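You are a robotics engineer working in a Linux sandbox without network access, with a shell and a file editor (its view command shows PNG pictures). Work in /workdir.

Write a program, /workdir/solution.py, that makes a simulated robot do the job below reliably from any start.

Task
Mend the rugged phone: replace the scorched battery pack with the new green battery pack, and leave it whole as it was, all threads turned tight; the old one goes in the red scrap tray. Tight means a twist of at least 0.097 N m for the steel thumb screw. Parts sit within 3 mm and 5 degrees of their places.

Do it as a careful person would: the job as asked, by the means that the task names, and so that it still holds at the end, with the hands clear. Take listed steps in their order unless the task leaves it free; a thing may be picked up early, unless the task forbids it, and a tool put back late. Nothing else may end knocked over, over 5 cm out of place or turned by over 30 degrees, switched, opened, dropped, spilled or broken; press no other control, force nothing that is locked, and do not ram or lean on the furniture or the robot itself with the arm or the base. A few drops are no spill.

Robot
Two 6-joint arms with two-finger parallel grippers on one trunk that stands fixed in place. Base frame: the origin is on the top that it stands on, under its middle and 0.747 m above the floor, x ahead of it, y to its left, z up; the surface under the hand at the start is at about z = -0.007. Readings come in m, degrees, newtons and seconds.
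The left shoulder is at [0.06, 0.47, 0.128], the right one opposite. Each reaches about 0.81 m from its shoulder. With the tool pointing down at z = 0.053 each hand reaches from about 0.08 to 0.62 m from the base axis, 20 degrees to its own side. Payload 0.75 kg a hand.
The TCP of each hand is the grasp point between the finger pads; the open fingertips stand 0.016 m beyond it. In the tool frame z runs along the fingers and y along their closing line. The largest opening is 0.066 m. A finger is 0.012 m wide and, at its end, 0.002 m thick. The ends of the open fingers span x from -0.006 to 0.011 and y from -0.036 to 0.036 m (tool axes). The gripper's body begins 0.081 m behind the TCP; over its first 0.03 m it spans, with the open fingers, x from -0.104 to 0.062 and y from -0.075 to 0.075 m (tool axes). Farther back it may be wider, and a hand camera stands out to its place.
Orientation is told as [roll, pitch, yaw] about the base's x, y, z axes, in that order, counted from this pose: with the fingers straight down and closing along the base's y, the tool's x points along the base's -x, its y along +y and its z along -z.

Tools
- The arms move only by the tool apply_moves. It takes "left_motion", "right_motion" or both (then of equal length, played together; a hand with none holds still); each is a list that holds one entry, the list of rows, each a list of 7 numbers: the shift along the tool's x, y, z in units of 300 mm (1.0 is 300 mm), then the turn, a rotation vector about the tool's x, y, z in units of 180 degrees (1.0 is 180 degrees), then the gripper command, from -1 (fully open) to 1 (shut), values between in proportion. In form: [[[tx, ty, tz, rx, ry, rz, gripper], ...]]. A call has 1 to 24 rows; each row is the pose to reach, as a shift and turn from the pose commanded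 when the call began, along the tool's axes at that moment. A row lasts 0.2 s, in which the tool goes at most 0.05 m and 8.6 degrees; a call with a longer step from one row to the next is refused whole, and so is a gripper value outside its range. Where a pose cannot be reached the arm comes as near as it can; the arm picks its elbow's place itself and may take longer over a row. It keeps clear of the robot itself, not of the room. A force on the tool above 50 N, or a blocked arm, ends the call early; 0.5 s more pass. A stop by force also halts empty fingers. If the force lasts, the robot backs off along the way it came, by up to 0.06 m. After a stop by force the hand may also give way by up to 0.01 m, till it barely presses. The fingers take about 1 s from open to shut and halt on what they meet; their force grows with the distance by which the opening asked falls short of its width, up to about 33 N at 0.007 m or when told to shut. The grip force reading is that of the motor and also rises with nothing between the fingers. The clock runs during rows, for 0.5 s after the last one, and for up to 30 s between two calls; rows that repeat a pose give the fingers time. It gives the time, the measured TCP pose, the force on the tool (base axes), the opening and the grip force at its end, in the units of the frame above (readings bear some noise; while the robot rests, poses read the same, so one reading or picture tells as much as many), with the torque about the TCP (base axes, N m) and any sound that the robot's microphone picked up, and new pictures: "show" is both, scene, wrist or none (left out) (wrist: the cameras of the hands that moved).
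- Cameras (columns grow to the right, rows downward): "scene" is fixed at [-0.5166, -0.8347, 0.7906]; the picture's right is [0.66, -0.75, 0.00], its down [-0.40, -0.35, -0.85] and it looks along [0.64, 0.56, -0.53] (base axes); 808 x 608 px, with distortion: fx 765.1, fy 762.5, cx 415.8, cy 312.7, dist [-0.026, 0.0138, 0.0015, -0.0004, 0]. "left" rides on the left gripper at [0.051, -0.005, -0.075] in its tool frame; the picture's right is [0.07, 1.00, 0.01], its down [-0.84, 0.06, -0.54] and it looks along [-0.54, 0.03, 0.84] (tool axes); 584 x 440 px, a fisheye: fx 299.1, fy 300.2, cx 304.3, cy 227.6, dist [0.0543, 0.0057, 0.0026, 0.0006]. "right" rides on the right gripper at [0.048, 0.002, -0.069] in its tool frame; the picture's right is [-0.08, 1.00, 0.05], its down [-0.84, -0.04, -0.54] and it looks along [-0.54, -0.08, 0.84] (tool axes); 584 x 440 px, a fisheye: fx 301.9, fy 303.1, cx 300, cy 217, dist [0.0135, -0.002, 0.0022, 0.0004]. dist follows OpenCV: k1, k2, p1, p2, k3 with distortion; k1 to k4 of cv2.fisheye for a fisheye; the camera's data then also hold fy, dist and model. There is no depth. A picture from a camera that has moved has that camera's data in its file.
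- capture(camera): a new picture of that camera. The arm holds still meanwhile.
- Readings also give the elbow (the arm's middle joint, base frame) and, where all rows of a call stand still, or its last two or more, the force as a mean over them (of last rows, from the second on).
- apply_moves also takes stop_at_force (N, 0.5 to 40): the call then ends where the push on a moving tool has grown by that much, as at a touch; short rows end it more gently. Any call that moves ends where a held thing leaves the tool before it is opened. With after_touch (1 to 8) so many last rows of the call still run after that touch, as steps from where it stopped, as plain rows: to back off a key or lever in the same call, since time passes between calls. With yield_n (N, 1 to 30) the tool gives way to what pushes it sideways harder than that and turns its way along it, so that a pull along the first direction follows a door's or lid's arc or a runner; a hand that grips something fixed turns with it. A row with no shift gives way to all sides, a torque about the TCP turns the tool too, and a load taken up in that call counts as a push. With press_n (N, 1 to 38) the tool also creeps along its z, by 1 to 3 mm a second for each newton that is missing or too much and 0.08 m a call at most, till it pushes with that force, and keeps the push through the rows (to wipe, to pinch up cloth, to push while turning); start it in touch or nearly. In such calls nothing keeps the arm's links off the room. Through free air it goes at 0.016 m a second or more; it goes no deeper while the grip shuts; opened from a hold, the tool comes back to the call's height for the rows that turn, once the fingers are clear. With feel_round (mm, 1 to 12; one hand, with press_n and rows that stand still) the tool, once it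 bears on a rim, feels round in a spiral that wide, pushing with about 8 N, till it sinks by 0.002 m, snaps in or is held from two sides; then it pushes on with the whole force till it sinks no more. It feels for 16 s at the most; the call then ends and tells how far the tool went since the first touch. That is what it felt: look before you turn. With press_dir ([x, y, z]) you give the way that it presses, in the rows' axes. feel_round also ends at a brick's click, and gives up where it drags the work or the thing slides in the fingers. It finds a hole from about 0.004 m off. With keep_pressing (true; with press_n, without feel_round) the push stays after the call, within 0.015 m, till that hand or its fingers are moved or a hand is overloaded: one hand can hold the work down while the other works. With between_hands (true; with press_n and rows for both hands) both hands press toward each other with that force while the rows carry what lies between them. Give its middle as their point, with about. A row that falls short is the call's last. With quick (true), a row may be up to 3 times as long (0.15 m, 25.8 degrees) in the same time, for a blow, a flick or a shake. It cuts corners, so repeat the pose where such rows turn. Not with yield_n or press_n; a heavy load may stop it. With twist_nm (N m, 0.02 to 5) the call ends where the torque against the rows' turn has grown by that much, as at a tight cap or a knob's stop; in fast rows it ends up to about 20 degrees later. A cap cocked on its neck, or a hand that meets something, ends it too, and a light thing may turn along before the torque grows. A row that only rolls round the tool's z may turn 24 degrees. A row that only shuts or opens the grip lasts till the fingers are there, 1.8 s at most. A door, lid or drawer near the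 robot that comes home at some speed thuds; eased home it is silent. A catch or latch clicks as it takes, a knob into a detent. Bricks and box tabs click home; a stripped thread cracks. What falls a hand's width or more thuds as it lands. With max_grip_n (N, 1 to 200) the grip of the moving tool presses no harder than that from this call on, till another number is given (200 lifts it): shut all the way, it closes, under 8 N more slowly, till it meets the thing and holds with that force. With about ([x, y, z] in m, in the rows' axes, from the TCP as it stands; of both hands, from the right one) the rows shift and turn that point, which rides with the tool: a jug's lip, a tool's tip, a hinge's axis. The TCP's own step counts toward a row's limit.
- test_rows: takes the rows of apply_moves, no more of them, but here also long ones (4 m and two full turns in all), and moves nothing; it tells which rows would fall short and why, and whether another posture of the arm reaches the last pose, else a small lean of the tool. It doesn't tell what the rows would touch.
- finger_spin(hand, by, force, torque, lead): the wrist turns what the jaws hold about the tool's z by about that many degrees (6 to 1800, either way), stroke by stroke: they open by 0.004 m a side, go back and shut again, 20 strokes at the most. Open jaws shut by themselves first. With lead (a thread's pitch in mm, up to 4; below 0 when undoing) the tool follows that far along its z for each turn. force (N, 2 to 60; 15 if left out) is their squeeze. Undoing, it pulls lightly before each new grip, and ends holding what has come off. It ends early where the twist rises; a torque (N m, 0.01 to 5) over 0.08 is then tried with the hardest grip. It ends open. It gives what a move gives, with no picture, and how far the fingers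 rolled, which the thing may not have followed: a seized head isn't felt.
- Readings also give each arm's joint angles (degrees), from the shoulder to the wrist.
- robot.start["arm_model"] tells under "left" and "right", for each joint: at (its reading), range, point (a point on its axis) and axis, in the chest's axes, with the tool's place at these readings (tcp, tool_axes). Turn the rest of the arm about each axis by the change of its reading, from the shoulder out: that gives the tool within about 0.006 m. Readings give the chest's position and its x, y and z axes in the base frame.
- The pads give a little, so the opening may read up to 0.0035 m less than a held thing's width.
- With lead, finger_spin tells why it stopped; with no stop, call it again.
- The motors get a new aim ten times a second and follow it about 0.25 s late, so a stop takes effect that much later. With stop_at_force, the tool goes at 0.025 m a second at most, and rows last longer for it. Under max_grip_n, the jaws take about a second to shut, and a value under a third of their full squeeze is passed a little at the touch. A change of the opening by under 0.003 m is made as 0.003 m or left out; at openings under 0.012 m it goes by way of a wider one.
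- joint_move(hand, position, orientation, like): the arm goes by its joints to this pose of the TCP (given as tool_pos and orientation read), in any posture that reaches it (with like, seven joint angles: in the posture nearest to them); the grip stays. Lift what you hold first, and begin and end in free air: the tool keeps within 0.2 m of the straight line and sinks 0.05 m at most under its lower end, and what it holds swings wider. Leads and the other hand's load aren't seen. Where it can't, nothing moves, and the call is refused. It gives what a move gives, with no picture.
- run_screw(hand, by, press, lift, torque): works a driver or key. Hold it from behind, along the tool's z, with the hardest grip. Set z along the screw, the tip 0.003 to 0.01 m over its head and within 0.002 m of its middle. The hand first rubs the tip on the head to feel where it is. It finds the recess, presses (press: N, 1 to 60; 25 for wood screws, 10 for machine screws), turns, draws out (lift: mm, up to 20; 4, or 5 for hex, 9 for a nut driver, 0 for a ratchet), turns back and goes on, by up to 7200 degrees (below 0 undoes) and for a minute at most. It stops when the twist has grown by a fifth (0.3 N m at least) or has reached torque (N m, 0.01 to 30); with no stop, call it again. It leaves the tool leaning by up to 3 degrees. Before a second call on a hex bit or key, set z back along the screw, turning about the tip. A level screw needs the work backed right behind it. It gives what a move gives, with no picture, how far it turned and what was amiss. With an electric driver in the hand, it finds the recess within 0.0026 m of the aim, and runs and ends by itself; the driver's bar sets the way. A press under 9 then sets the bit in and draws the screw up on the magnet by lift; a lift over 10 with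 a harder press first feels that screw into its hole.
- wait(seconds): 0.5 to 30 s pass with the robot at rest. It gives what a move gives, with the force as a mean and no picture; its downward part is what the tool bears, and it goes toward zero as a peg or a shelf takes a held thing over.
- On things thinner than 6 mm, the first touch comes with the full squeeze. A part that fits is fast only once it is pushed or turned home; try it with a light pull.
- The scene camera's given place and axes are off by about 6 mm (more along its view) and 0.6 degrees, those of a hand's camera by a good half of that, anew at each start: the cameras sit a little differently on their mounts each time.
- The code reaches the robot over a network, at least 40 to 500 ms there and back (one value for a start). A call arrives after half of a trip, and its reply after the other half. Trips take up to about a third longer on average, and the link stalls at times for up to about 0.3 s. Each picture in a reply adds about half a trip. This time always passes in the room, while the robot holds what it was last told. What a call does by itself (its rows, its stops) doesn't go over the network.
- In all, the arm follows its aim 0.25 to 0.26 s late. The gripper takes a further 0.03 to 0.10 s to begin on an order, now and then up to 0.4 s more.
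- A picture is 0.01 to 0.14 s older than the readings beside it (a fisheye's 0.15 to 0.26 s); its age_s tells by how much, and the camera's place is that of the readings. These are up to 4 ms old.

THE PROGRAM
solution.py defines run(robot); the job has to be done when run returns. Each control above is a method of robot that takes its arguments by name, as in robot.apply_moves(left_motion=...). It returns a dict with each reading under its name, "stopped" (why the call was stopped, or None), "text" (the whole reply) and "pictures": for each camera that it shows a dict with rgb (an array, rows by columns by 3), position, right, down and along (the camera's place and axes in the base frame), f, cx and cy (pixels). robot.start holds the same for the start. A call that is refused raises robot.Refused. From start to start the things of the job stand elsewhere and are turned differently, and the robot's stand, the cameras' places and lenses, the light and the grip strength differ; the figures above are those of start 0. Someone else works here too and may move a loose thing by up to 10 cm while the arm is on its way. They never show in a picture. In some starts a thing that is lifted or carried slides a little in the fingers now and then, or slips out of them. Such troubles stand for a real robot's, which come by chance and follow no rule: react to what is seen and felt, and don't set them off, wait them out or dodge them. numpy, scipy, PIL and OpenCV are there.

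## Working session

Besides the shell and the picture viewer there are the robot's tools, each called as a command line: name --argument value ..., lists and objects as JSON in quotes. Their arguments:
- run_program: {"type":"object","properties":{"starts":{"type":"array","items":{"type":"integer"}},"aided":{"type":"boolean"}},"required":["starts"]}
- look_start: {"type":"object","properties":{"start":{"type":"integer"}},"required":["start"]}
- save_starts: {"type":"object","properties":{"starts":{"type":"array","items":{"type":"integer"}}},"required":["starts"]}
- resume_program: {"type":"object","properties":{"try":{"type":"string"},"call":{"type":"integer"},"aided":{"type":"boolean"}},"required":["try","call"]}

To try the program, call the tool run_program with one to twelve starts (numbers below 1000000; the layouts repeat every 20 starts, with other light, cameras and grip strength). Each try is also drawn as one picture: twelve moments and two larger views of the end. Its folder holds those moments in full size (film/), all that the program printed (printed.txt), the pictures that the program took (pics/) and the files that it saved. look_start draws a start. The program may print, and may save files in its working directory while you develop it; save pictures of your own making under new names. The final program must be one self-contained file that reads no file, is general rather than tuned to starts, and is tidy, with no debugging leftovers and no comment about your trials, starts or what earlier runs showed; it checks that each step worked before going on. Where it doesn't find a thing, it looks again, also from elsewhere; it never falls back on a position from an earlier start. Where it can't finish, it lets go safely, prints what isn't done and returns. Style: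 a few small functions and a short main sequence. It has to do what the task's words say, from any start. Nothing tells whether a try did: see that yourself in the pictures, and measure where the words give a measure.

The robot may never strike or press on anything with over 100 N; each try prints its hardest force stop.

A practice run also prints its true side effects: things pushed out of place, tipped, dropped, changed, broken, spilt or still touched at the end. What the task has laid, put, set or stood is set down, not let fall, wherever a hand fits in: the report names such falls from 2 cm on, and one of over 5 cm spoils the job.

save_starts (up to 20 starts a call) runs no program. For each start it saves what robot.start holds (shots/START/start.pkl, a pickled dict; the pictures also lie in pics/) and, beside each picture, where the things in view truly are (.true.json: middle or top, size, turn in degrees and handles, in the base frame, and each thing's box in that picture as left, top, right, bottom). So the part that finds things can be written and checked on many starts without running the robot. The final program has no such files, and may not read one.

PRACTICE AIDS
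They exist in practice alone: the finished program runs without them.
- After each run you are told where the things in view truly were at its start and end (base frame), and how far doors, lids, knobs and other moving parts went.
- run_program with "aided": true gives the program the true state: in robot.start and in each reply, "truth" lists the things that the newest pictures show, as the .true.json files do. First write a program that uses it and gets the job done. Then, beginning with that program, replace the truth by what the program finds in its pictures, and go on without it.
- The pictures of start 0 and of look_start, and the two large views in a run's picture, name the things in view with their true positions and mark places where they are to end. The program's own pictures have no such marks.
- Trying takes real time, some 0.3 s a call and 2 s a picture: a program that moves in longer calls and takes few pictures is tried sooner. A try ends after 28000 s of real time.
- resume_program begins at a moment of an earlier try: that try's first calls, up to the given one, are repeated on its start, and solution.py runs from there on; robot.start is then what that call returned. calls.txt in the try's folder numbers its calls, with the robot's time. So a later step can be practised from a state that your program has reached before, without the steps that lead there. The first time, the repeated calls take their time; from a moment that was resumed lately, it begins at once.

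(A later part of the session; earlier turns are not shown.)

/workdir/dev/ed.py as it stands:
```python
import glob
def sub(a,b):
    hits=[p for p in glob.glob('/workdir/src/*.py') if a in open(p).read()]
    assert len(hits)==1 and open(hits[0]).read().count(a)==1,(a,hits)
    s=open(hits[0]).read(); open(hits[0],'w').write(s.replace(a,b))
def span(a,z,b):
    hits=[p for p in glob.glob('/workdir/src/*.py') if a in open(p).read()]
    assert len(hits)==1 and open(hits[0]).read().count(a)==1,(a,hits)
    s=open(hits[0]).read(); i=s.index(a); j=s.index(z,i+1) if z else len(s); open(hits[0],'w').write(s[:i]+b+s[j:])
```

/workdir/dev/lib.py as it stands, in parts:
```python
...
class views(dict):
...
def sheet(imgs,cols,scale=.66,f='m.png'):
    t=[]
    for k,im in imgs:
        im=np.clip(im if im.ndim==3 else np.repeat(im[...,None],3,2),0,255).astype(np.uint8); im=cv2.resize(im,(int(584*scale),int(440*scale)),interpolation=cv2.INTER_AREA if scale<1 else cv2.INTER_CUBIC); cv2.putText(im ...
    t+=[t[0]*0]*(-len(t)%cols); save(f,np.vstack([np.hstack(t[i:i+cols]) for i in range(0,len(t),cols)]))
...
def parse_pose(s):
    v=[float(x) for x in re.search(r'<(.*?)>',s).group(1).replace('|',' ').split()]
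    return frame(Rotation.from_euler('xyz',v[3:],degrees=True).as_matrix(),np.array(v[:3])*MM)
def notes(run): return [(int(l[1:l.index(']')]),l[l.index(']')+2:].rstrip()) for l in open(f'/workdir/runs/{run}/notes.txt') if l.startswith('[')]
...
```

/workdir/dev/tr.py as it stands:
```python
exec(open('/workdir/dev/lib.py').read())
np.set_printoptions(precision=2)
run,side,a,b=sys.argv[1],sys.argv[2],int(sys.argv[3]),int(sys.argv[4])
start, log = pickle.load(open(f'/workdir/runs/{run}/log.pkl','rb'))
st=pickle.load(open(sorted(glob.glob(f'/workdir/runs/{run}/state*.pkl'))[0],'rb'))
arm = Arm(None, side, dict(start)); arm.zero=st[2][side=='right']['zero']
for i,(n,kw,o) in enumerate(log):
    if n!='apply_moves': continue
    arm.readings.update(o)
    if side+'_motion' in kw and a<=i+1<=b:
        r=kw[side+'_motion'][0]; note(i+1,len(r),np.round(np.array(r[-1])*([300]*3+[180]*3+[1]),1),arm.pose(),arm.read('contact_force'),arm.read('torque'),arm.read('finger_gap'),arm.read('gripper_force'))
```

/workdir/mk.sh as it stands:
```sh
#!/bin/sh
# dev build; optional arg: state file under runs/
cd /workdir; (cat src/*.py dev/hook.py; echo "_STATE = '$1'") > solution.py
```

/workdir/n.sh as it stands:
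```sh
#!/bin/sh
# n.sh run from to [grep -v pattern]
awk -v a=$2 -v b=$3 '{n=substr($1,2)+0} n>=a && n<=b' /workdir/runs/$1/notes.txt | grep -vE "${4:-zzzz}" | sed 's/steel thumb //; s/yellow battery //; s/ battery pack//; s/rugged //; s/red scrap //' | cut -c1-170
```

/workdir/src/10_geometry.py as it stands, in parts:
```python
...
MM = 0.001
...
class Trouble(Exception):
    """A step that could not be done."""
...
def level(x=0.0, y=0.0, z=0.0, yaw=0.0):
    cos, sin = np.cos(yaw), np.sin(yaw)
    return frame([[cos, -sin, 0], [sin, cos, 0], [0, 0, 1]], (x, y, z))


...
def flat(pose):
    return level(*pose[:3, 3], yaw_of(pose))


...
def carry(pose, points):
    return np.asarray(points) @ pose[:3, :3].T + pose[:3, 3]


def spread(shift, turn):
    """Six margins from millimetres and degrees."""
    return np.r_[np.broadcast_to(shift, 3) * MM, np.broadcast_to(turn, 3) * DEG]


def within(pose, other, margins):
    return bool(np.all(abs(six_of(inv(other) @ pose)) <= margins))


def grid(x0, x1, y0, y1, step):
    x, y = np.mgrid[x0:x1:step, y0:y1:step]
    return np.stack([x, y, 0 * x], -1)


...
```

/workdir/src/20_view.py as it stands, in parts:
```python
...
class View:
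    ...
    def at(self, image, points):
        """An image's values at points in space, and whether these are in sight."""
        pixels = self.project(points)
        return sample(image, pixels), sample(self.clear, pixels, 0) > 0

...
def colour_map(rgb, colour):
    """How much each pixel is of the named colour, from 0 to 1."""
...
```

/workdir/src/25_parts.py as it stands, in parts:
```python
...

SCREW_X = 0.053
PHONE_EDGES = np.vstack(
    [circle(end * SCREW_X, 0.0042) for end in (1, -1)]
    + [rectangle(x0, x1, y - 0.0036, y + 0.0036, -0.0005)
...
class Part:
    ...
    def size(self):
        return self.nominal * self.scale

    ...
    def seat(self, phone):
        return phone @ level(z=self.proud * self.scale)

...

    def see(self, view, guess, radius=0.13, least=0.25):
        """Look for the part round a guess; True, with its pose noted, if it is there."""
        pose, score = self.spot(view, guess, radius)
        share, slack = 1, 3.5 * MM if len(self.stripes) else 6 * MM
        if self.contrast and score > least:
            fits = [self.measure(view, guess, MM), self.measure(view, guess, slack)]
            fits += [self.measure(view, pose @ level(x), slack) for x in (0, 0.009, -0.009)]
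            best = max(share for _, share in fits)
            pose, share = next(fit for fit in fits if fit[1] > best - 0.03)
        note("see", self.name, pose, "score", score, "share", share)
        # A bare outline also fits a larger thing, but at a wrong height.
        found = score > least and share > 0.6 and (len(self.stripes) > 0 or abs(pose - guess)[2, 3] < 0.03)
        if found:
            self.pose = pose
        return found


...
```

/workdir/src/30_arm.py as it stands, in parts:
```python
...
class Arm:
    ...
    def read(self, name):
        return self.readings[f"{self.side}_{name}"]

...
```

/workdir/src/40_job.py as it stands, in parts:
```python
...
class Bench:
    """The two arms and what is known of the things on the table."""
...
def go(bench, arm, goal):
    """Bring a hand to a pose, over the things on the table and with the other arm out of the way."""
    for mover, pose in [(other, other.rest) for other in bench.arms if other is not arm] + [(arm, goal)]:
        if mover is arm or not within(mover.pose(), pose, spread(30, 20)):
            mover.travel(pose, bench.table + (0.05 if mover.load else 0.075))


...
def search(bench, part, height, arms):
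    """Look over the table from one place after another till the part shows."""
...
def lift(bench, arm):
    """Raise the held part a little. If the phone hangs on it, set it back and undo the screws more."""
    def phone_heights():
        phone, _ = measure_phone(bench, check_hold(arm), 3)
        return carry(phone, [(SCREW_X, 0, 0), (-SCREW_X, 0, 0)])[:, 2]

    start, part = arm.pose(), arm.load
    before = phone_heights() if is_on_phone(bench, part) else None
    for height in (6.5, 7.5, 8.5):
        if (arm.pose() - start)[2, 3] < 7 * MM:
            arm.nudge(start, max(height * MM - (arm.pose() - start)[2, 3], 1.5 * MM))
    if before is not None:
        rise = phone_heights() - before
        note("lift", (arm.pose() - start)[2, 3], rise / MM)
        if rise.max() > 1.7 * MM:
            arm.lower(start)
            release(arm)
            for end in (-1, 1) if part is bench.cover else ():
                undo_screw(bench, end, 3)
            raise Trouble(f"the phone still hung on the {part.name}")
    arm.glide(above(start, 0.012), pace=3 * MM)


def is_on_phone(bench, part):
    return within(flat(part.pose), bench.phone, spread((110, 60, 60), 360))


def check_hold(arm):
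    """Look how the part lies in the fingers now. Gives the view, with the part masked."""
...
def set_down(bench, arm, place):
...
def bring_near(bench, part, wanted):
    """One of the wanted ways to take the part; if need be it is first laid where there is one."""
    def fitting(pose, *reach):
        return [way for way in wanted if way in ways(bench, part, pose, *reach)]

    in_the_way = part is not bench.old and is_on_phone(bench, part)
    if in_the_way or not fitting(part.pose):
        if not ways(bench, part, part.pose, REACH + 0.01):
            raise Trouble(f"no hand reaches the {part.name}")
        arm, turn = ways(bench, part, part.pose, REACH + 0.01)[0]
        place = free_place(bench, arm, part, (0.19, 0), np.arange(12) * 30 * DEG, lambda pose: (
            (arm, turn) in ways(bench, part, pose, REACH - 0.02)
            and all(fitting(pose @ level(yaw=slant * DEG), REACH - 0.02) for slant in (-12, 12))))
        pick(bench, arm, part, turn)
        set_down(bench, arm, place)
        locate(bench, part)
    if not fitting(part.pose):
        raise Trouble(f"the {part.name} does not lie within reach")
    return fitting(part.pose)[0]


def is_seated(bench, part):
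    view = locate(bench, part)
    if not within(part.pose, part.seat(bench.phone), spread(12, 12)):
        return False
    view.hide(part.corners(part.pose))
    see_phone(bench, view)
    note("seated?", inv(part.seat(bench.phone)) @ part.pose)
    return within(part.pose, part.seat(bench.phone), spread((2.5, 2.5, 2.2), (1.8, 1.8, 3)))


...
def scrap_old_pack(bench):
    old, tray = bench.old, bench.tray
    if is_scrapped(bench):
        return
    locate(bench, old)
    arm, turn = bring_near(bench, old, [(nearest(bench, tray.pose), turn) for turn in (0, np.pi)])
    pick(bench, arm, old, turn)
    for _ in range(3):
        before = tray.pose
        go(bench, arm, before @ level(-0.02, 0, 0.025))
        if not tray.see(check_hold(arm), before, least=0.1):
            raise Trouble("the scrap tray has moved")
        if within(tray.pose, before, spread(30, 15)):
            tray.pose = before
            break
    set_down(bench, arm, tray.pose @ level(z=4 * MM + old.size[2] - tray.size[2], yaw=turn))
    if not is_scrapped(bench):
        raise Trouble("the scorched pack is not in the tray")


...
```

```bash
cd /workdir && grep -E "scorched \[|scorched battery|scrapped" runs/044_start304/notes.txt | cut -c1-120; cat > dev/seat.py <<'E'
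import glob,re,sys,numpy as np
np.set_printoptions(precision=1,suppress=True,floatmode='fixed',sign=' ')
def P(l): return np.array(list(map(float,re.search(r'<(.*?)>',l).group(1).replace('|',' ').split())))
A={'new':[],'cover':[]}
for d in sorted(x for k in sys.argv[1].split(',') for x in glob.glob(f'runs/{k}_*')):
    L=open(d+'/notes.txt').read().split('\n'); R={'new':[],'cover':[]}
    for l in L:
        m=re.match(r'\[\d+\] see (cover|new)',l)
        if m: last=m.group(1)
        if ' cal ' in l: sc=float(l.split('>')[1].split()[0])
        if 'seated?' in l: R[last].append(P(l))
    for k in R:
        if R[k]: A[k].append(np.median(R[k],0))
    if R['new'] and abs(A['new'][-1][2])>1.2: print(d,sc,A['new'][-1],A['cover'][-1])
for k in A: print(k,len(A[k])); print(np.percentile(A[k],[0,10,50,90,100],axis=0))
E
python dev/seat.py 028,031,042,043,044
```

```text
[302]    TRUE released scorched battery pack [(0.332, -0.151, 0.02, -91.0, 0)]
[305] scrapped? <7.0 -51.9 -12.0|0.0 0.0 32.0> 0.007257
[324]    TRUE picked scorched battery pack [(0.331, -0.152, 0.033, -91.0, 0)]
[350]    TRUE released scorched battery pack [(0.305, -0.404, 0.007, 18.0, 0)]
[353] scrapped? <24.5 3.9 -12.0|0.0 0.0 -88.0> 0.6973
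runs/028_start14 0.9627 [-1.8 -0.3  1.8  0.3 -0.4 -0.3] [ 0.8  0.0  0.4  0.0  0.5  0.2]
runs/028_start15 0.9407 [ 1.6 -0.3  1.6  0.2  0.0 -0.1] [ 0.0 -0.2  0.0  0.0 -0.7  0.1]
runs/028_start16 0.9699 [-0.6 -0.3  1.6 -0.1  0.1  0.2] [-0.3 -0.4  0.1 -0.2  0.2 -0.1]
runs/028_start18 1.026 [-1.0 -0.2  1.6 -0.1  0.5  0.0] [-0.3  0.4  0.1  0.2  0.2  0.4]
runs/028_start19 1.078 [ 1.7  0.6  1.8  0.4 -0.2 -0.1] [ 0.2  0.3  0.4  0.4 -0.9 -0.2]
runs/031_start200 0.9765 [-0.8  0.1  1.6 -0.2  0.0 -0.1] [-0.1  0.0  0.5 -0.1  0.2 -0.2]
runs/031_start203 0.9834 [-0.5 -0.1  2.1 -0.1  0.2  0.0] [ 0.5 -0.2  0.2 -0.2  0.2  0.1]
runs/031_start204 0.9557 [-0.8  0.2  1.4  0.4 -0.1 -0.2] [-0.4  0.3  0.0  0.2  0.2  0.5]
runs/031_start208 0.9704 [ 1.6  0.3  1.6  0.7  0.2  0.0] [-0.3  0.1  0.3  0.2 -1.1 -0.1]
runs/031_start209 0.947 [-0.8 -0.0  2.5  0.3  1.3  0.1] [-1.2 -0.5  0.1  0.4 -0.9  0.1]
runs/031_start213 1.025 [-0.6 -0.3  1.6 -0.3  0.3  0.2] [ 0.8 -0.3 -0.2 -0.3  0.3  0.6]
runs/031_start215 0.9419 [ 1.2  0.4  1.4  0.4  0.1  0.1] [-0.6 -0.0 -0.1  0.3 -0.3  0.1]
runs/042_start200 0.9767 [-1.4 -0.3  2.0 -0.1  0.5  0.0] [-0.2 -0.1  0.5  0.1  0.3 -0.1]
runs/042_start209 0.9446 [ 1.1 -0.4  1.8 -0.1  0.1  0.0] [ 0.2  0.1  0.1  0.3 -0.7  0.0]
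runs/042_start3 0.9793 [-0.7  0.5  1.6 -0.5 -0.2  0.1] [ 0.2  0.3  0.2 -0.1  0.3 -0.1]
runs/042_start8 0.9672 [ 0.6 -0.2  1.4  0.1  0.0  0.0] [ 0.1  0.4  0.0  0.1 -0.5  0.0]
runs/042_start9 0.9378 [ 1.1 -0.1  1.4  0.6  1.1  0.0] [-0.5  0.3 -0.5  0.3 -0.5  0.0]
runs/043_start16 0.9677 [-0.6  0.1  1.6 -0.1 -0.1  0.0] [-0.5 -0.1  0.2 -0.2  0.3 -0.1]
runs/043_start200 0.9752 [-0.3 -0.3  1.9 -0.2  0.2  0.2] [-0.1  0.0  0.4  0.1  0.3  0.1]
runs/043_start209 0.9426 [ 1.1  0.4  1.2  0.7  0.2 -0.1] [-0.3  0.6  0.2  0.4 -0.6 -0.1]
runs/043_start215 0.9414 [ 0.6 -0.4  1.9  0.3 -0.2  0.0] [-0.5 -0.1 -0.2  0.5 -0.4  0.0]
runs/043_start3 0.9813 [-0.6  0.0  1.4  0.2 -0.1 -0.2] [-0.1 -0.1  0.1  0.3  0.3  0.0]
runs/043_start9 0.9389 [ 1.9 -0.2  1.6 -0.6  0.5  0.0] [-0.2  0.1 -0.4  0.1 -0.4 -0.1]
runs/044_start300 0.9748 [-0.6 -0.6  2.0  0.1 -0.2  0.0] [ 0.1  0.0  0.5 -0.2  0.3  0.0]
runs/044_start305 0.989 [-1.8 -0.3  2.1  0.1 -0.2  0.0] [ 0.2  0.4  0.2  0.1  0.2  0.1]
runs/044_start311 1.014 [-0.6 -0.4  1.4  0.1 -0.3  0.1] [-0.1  0.6  0.2  0.0  0.2  0.1]
runs/044_start312 1.035 [ 0.6 -0.1  1.5  0.0  0.2  0.1] [-1.1 -0.4  0.1  0.2 -0.6  0.6]
runs/044_start314 0.9595 [-1.2  0.0  1.4  0.1 -0.9  0.3] [ 0.6 -0.1 -0.1 -0.2  0.1  0.3]
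new 48
[[-1.8 -0.6  0.2 -0.6 -1.4 -0.3]
 [-1.4 -0.3  0.7 -0.2 -0.5 -0.1]
 [-0.6 -0.0  1.4  0.1  0.0  0.0]
 [ 1.2  0.5  1.9  0.4  0.3  0.1]
 [ 1.9  0.6  2.5  0.7  1.3  0.3]]
cover 48
[[-1.2 -0.9 -0.5 -0.3 -1.1 -0.3]
 [-0.5 -0.5 -0.3 -0.2 -0.7 -0.1]
 [ 0.1  0.0  0.1  0.1  0.2  0.0]
 [ 0.8  0.4  0.4  0.4  0.3  0.4]
 [ 1.2  0.6  0.5  0.8  0.5  0.6]]
```

```bash
cd /workdir && ./n.sh 044_start304 324 351 | head -30; python dev/tr.py 044_start304 right 325 349 | cut -c1-150
```

```text
[324]    TRUE picked scorched [(0.331, -0.152, 0.033, -91.0, 0)]
[327] see scorched pack <299.7 -394.4 57.0|-0.8 -1.5 106.1> score 0.696 share 0.8764
[327] hold <0.8 0.1 6.6|-0.1 -0.6 0.6>
[327] see scrap tray <317.0 -450.0 24.2|0.0 0.0 106.0> score 0.2377 share 1
[329] see scorched pack <321.1 -467.5 52.2|0.5 -1.5 106.7> score 0.7142 share 0.9438
[329] hold <1.0 0.0 5.9|-0.1 -1.0 0.7>
[329] see scrap tray <295.0 -371.5 24.2|0.0 0.0 110.0> score 0.5864 share 1
[331] see scorched pack <302.7 -391.3 58.5|-0.7 -0.3 110.6> score 0.7091 share 0.8652
[331] hold <0.8 0.1 6.5|-0.2 -0.6 0.6>
[331] see scrap tray <307.5 -401.0 24.2|0.0 0.0 -162.0> score 0.2486 share 1
[334] TEXT ['right hand out of reach, approached as far as the arm can: row 15 (row 15: joint 6 at its end (1 is at the shoulder); short by 0.003 m and 6.0 degrees)'] F 4
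[335] TEXT ['right hand out of reach, approached as far as the arm can: row 1 (row 1: joint 6 at its end (1 is at the shoulder); short by 0.002 m and 3.0 degrees)'] F 4.4
[336] see scorched pack <305.0 -401.7 49.3|-0.6 -0.4 -156.4> score 0.7029 share 0.9101
[336] hold <0.7 0.2 6.4|-0.2 -0.2 0.4>
[337] TEXT ['right hand out of reach, approached as far as the arm can: row 2 (row 2: joint 6 at its end (1 is at the shoulder); short by 0.006 m and 2.0 degrees)'] F 3.6
[338] TEXT ['right hand out of reach, approached as far as the arm can: row 2 (row 2: joint 6 at its end (1 is at the shoulder); short by 0.003 m and 4.0 degrees)'] F 3.4
[338]   lower <1.5 3.6 29.2|-1.5 -0.2 3.3> [1.8, 1.2, 1.1]
[339]   lower <1.2 3.6 25.3|-3.1 -0.1 3.0> [0.8, 1.1, 1.2]
[340]   lower <0.2 0.8 21.8|-3.9 -0.1 0.1> [-1.0, 0.1, 1.5]
[341]   lower <-0.2 -0.1 16.8|-4.1 0.1 -0.2> [0.9, 0.7, 1.9]
[342]   lower <0.1 -0.1 12.5|-4.2 0.2 0.1> [0.6, 0.5, 2.4]
[343]   lower <0.0 0.8 7.7|-4.2 0.1 0.1> [0.5, 1.9, 1.1]
[344]   lower <0.5 0.3 3.8|-4.3 0.2 -0.2> [0.9, 1.0, 2.5]
[345]   lower <-0.3 0.4 1.3|-4.3 0.3 -0.2> [-2.2, 0.2, 11.1]
[350]    TRUE released scorched [(0.305, -0.404, 0.007, 18.0, 0)]
325 3 [ -0.1   0.6 -14.4  -0.1  -0.   -0.3   1. ] <330.6 -151.5 44.5|0.2 0.6 88.4> [-0.7, 1.2, -5.0] [0.06, -0.09, 0.06] 0.0448 32.8
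326 11 [250.3   4.2  -3.4   0.8  -0.7 -17.1   1. ] <300.0 -395.0 50.5|-0.6 -0.9 105.5> [4.8, 1.8, -1.2] [0.04, 0.1, -0.11] 0.0448 32.3
328 5 [ 76.6 -13.5  -0.   -0.6   0.9  -0.6   1. ] <321.3 -468.3 46.3|0.5 -0.5 106.1> [-4.6, 1.0, -2.2] [0.04, -0.03, -0.11] 0.0448 32.3
330 5 [-82.9   4.8  -5.    1.2   0.6  -4.    1. ] <303.1 -392.0 52.0|-0.5 0.3 110.0> [2.4, 0.0, -3.6] [0.05, 0.07, 0.03] 0.0448 32.5
332 17 [ 5.6  0.3  7.9 -1.8  2.  95.4  1. ] <302.2 -396.2 46.5|-0.7 1.2 15.3> [-4.3, -2.0, -1.4] [0.0, -0.01, 0.09] 0.0448 32.7
333 16 [-0.7 -3.  -4.6 -2.5 -0.3 88.9  1. ] <308.9 -397.3 51.3|0.9 0.8 -73.7> [4.8, 2.0, -2.8] [-0.03, 0.11, 0.05] 0.0448 32.3
334 16 [-1.6 -1.2  9.8  0.1 -1.8 88.5  1. ] <306.0 -400.0 43.9|-0.1 -0.2 -155.8> [1.0, -0.3, 1.4] [-0.04, 0.05, 0.05] 0.0448 32.4
335 3 [-0.3  2.5  4.  -0.3  0.5  7.   1. ] <305.5 -401.2 42.9|-0.3 -0.2 -156.8> [1.2, 1.3, 0.7] [-0.03, 0.04, 0.11] 0.0448 33
337 5 [ 2.7  0.2 22.6 -0.7  0.4  5.5  1. ] <307.2 -401.6 37.2|-0.6 0.1 -157.5> [1.2, 0.8, 0.7] [-0.06, 0.03, 0.09] 0.0448 32.8
338 3 [1.1 0.6 4.4 0.2 0.3 5.3 1. ] <307.7 -404.5 34.5|-1.3 -0.0 -159.2> [1.8, 1.2, 1.1] [-0.04, 0.09, 0.06] 0.0448 32.9
339 3 [ 0.4  0.6  4.2  1.5 -0.1  0.   1. ] <308.0 -404.4 30.6|-2.9 0.1 -159.5> [0.8, 1.1, 1.2] [-0.04, 0.05, 0.0] 0.0448 32.3
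340 3 [ 1.2 -2.8  4.4  0.9  0.3  3.   1. ] <308.1 -401.4 27.0|-3.7 0.1 -162.3> [-1.0, 0.1, 1.5] [-0.06, 0.05, 0.11] 0.0448 33.6
341 3 [ 0.2  0.1  4.4  0.2  0.1 -0.2  1. ] <308.2 -400.4 22.0|-3.9 0.3 -162.6> [0.9, 0.7, 1.9] [-0.05, 0.11, 0.01] 0.0448 32.8
342 3 [-0.1  0.8  4.4 -0.1 -0.  -0.1  1. ] <308.0 -400.5 17.7|-4.0 0.4 -162.4> [0.6, 0.5, 2.4] [-0.05, 0.06, -0.01] 0.0448 32.9
343 3 [ 0.1  0.7  4.4 -0.   0.   0.4  1. ] <308.3 -401.3 12.9|-4.0 0.3 -162.3> [0.5, 1.9, 1.1] [-0.04, 0.03, 0.01] 0.0448 33.3
344 3 [0.1 0.7 4.3 0.2 0.  0.2 1. ] <307.7 -401.1 9.0|-4.1 0.4 -162.6> [0.9, 1.0, 2.5] [-0.06, 0.08, 0.01] 0.0448 33.2
345 3 [ 0.5  0.4  4.4  0.1  0.1 -0.1  1. ] <308.5 -400.9 6.5|-4.1 0.5 -162.7> [-2.2, 0.2, 11.1] [-0.33, 0.3, -0.04] 0.0448 32.7
346 2 [ 4.1 -0.3 -6.4 -0.1  1.   0.3  1. ] <308.3 -401.0 6.6|-4.1 0.5 -162.8> [0.6, 0.5, -2.6] [-0.01, -0.16, 0.05] 0.0448 32.5
347 2 [ 0.   0.   0.   0.   0.   0.  -0.6] <307.5 -401.2 6.8|-4.1 0.3 -162.8> [1.0, 0.7, -3.3] [-0.04, -0.09, 0.05] 0.0528 0.1
348 9 [  2.5  -4.7 -39.5   0.2   1.   -0.1  -0.6] <309.7 -401.2 43.5|-4.1 1.1 -163.4> [0.0, -0.3, -4.0] [0.04, -0.09, 0.04] 0.0528 0.1
349 2 [ 0.  0.  0.  0.  0.  0. -1.] <309.9 -400.6 44.3|-4.2 1.3 -163.2> [0.5, 1.5, -2.7] [-0.02, 0.02, -0.05] 0.0658 0.1
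```

```bash
cd /workdir && cat > /tmp/e.py <<'E'
exec(open('/workdir/dev/ed.py').read())
sub('''    def see(self, view, guess, radius=0.13, least=0.25):''','''    def overlap(self, view):
        """How well the part's colour fills the place where it was last seen, as far as that shows."""
        points = grid(-0.09, 0.09, -0.07, 0.07, 2 * MM)
        colour, seen = view.at(colour_map(view.rgb, self.colour), carry(self.pose, points))
        coloured, inside = colour > 0.2, np.all(abs(points[..., :2]) < self.size[:2] / 2, -1)
        return np.sum(seen & coloured & inside) / max(1, np.sum(seen & (coloured | inside)))

    def see(self, view, guess, radius=0.13, least=0.25):''')
E
python /tmp/e.py; cat > dev/tray3.py <<'E'
exec(open('/workdir/dev/lib.py').read())
def note(*a): pass
R=[];ims=[]
for run in [d.split('/')[-1] for d in sorted(glob.glob('/workdir/runs/0[234]*_*')) if int(d.split('/')[-1][:3]) in (28,31,38,39,42,43,44)]:
    try: N=notes(run); V=views(run)
    except Exception: continue
    t=Bench(_Rb).tray
    for i,(n,l) in enumerate(N):
        if l.startswith('see scrap'):
            if N[i-1][1].startswith('hold') and N[i-1][0]==n:
                v=V[n]; r=[]
                for d in (level(),level(.02),level(-.02),level(.04),level(-.04),level(0,.015),level(0,-.03),level(yaw=.4)):
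                    t.pose=p@d; r.append(t.overlap(v))
                R.append(r); t.pose=p; ims.append((r[0],run,v.rgb*(.5+.5*v.clear[...,None]))); ims=sorted(ims,key=lambda x:x[0])[:4]
                break
            p=parse_pose(l)
print(len(R)); print(np.percentile(R,[0,5,50,95,100],axis=0).round(2))
sheet([('%s %.2f'%(b,a),c) for a,b,c in ims],4,.5)
E
timeout 500 python dev/tray3.py
```

```text
48
[[0.2  0.08 0.18 0.05 0.19 0.15 0.08 0.1 ]
 [0.23 0.11 0.19 0.08 0.2  0.16 0.15 0.13]
 [0.37 0.21 0.25 0.18 0.28 0.26 0.24 0.23]
 [0.44 0.27 0.3  0.24 0.35 0.31 0.3  0.3 ]
 [0.46 0.32 0.36 0.29 0.43 0.35 0.32 0.33]]
```

View /workdir/pics/m.png

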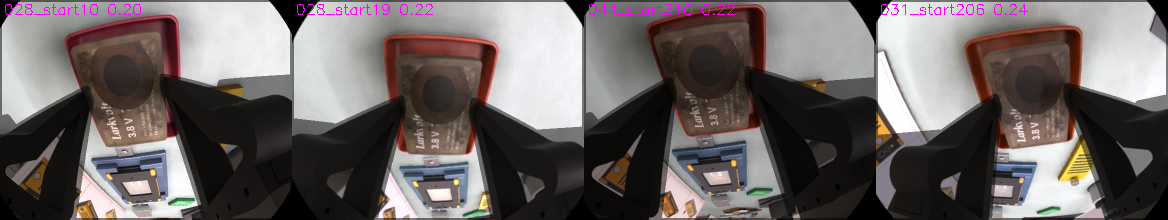

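```bash
cd /workdir && sed -i 's/v=V\[n\]; r=\[\]/v=V[n]; r=[]; o=Bench(_Rb).old; o.scale=cal(run)[1]; v.hide(o.corners(parse_pose(N[i-2][1])))/' dev/tray3.py && timeout 500 python dev/tray3.py
```

```text
48
[[0.72 0.19 0.33 0.08 0.34 0.34 0.14 0.27]
 [0.77 0.21 0.39 0.11 0.37 0.45 0.24 0.29]
 [0.86 0.34 0.48 0.23 0.53 0.51 0.39 0.41]
 [0.92 0.44 0.72 0.32 0.83 0.59 0.49 0.51]
 [0.95 0.51 0.89 0.39 0.91 0.62 0.5  0.54]]
```

```bash
cd /workdir && cat > /tmp/e.py <<'E'
exec(open('/workdir/dev/ed.py').read())
span('''    for _ in range(3):
        before = tray.pose''','''    set_down(bench, arm, tray.pose @''','''    go(bench, arm, tray.pose @ level(-0.02, 0, 0.025))
    if tray.overlap(check_hold(arm)) < 0.5:
        raise Trouble("the scrap tray has moved")
''')
sub(', radius=0.13, least=0.25):',', radius=0.13):')
sub('if self.contrast and score > least:','if self.contrast and score > LEAST_MATCH:')
sub('found = score > least and','found = score > LEAST_MATCH and')
sub('SCREW_X = 0.053\n','SCREW_X = 0.053\nLEAST_MATCH = 0.25\n')
sub('''    return within(part.pose, part.seat(bench.phone), spread((2.5, 2.5, 2.2), (1.8, 1.8, 3)))''',
'''    slack = 2 if part is bench.cover else 3.3  # a pack's sides show, which makes it seem nearer
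    return within(part.pose, part.seat(bench.phone), spread((3, 2.5, slack), (1.8, 1.8, 3)))''')
sub('''    before = phone_heights() if is_on_phone(bench, part) else None''','''    before = phone_heights() if is_at_seat(bench, part) else None''')
sub('''def is_on_phone(bench, part):
    return within(flat(part.pose), bench.phone, spread((110, 60, 60), 360))''','''def is_at_seat(bench, part):
    return within(part.pose, part.seat(bench.phone), spread(12, 12))''')
sub('''part is not bench.old and is_on_phone(bench, part)''','''part is not bench.old and within(flat(part.pose), bench.phone, spread((110, 60, 60), 360))''')
sub('''    if not within(part.pose, part.seat(bench.phone), spread(12, 12)):
        return False''','''    if not is_at_seat(bench, part):
        return False''')
E
python /tmp/e.py && ./mk.sh && python -c "import solution"; ./n.sh 044_start302 700 750 'see |hold|lower|head' | head -20; python dev/tr.py 044_start302 left 716 724 | cut -c1-150
```

```text
[705] stroke -1 inf <2.4 -0.3 -1.4|0.8 0.0 -120.6> 0.06 0.0165
[710] stroke -1 inf <1.8 -0.8 0.2|0.6 -0.2 -119.7> 0.11 0.0161
[716] stroke -1 inf <2.0 -0.8 -0.9|0.6 -0.1 -121.0> 0.1 0.0161
[722] TEXT ['stopped in row 11 (left hand): the held thing left the tool; the commanded pose is now the measured one'] F 7.187
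[722] TROUBLE stopped in row 11 (left hand): the held thing left the tool; the commanded pose is now the measured one
[723]    TRUE trouble new green [(0.366, -0.033, 0.025, -94.0, 0)]
[723]    TRUE trouble cover [(0.367, -0.032, 0.028, -93.0, 0)]
[723]    TRUE trouble screw [(0.37, 0.022, 0.031, 149.0, 0), (0.362, -0.089, 0.033, 122.0, 0)]
[723]    TRUE trouble phone [(0.367, -0.021, 0.015, -94.0, 0)]
[745] TEXT ['stopped in row 6 (left hand): the held thing left the tool; the commanded pose is now the measured one'] F 4.667
[745] TROUBLE stopped in row 6 (left hand): the held thing left the tool; the commanded pose is now the measured one
[746]    TRUE trouble new green [(0.368, -0.034, 0.025, -94.0, 0)]
[746]    TRUE trouble cover [(0.367, -0.033, 0.028, -93.0, 0)]
[746]    TRUE trouble screw [(0.371, 0.021, 0.031, 142.0, 0), (0.363, -0.09, 0.033, 122.0, 0)]
[746]    TRUE trouble phone [(0.368, -0.022, 0.015, -94.0, 0)]
716 14 [  0.   0.   0.   0.   0. 160.   1.] <367.7 20.6 35.9|0.6 -0.1 144.2> [4.1, -7.1, -0.2] [0.22, 0.0, 0.1] 0.0161 33
717 2 [0.  0.  0.  0.  0.  0.  0.1] <368.7 19.3 38.6|0.8 0.4 144.2> [6.6, -11.0, -1.0] [0.07, 0.01, 0.06] 0.0299 0.1
718 9 [   0.     0.     0.    -0.    -0.  -160.2    0.1] <367.6 20.8 38.8|-0.5 -0.3 -56.2> [1.2, -1.7, -1.8] [0.06, -0.04, -0.06] 0.0299 0
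719 3 [ 6.2  1.8 17.2 -0.5  2.1 -1.2  0.1] <367.7 24.0 33.7|-0.0 0.2 -55.2> [1.6, -4.3, 2.5] [0.08, 0.08, -0.06] 0.0299 0.1
720 3 [ -6.5  -0.3 -18.9   0.   -2.5   0.6   0.1] <368.9 22.8 36.8|-0.0 -0.1 -55.2> [-0.6, 1.1, -4.0] [-0.03, -0.01, -0.07] 0.0299 0.1
721 2 [0. 0. 0. 0. 0. 0. 1.] <366.8 21.2 37.0|-0.3 -0.1 -55.3> [-2.9, 2.2, -0.8] [-0.1, 0.0, 0.11] 0.0165 33.3
722 14 [  0.   0.   0.   0.   0. 160.   1.] <377.9 22.5 41.7|0.7 1.2 175.7> [-3.8, 6.0, -1.1] [-0.1, -0.04, -0.09] 0 26
724 2 [0.  0.  0.  0.  0.  0.  0.6] <377.5 21.7 41.4|1.0 1.1 176.0> [-0.1, 1.2, 0.5] [-0.04, -0.09, -0.01] 0.0121 0
```

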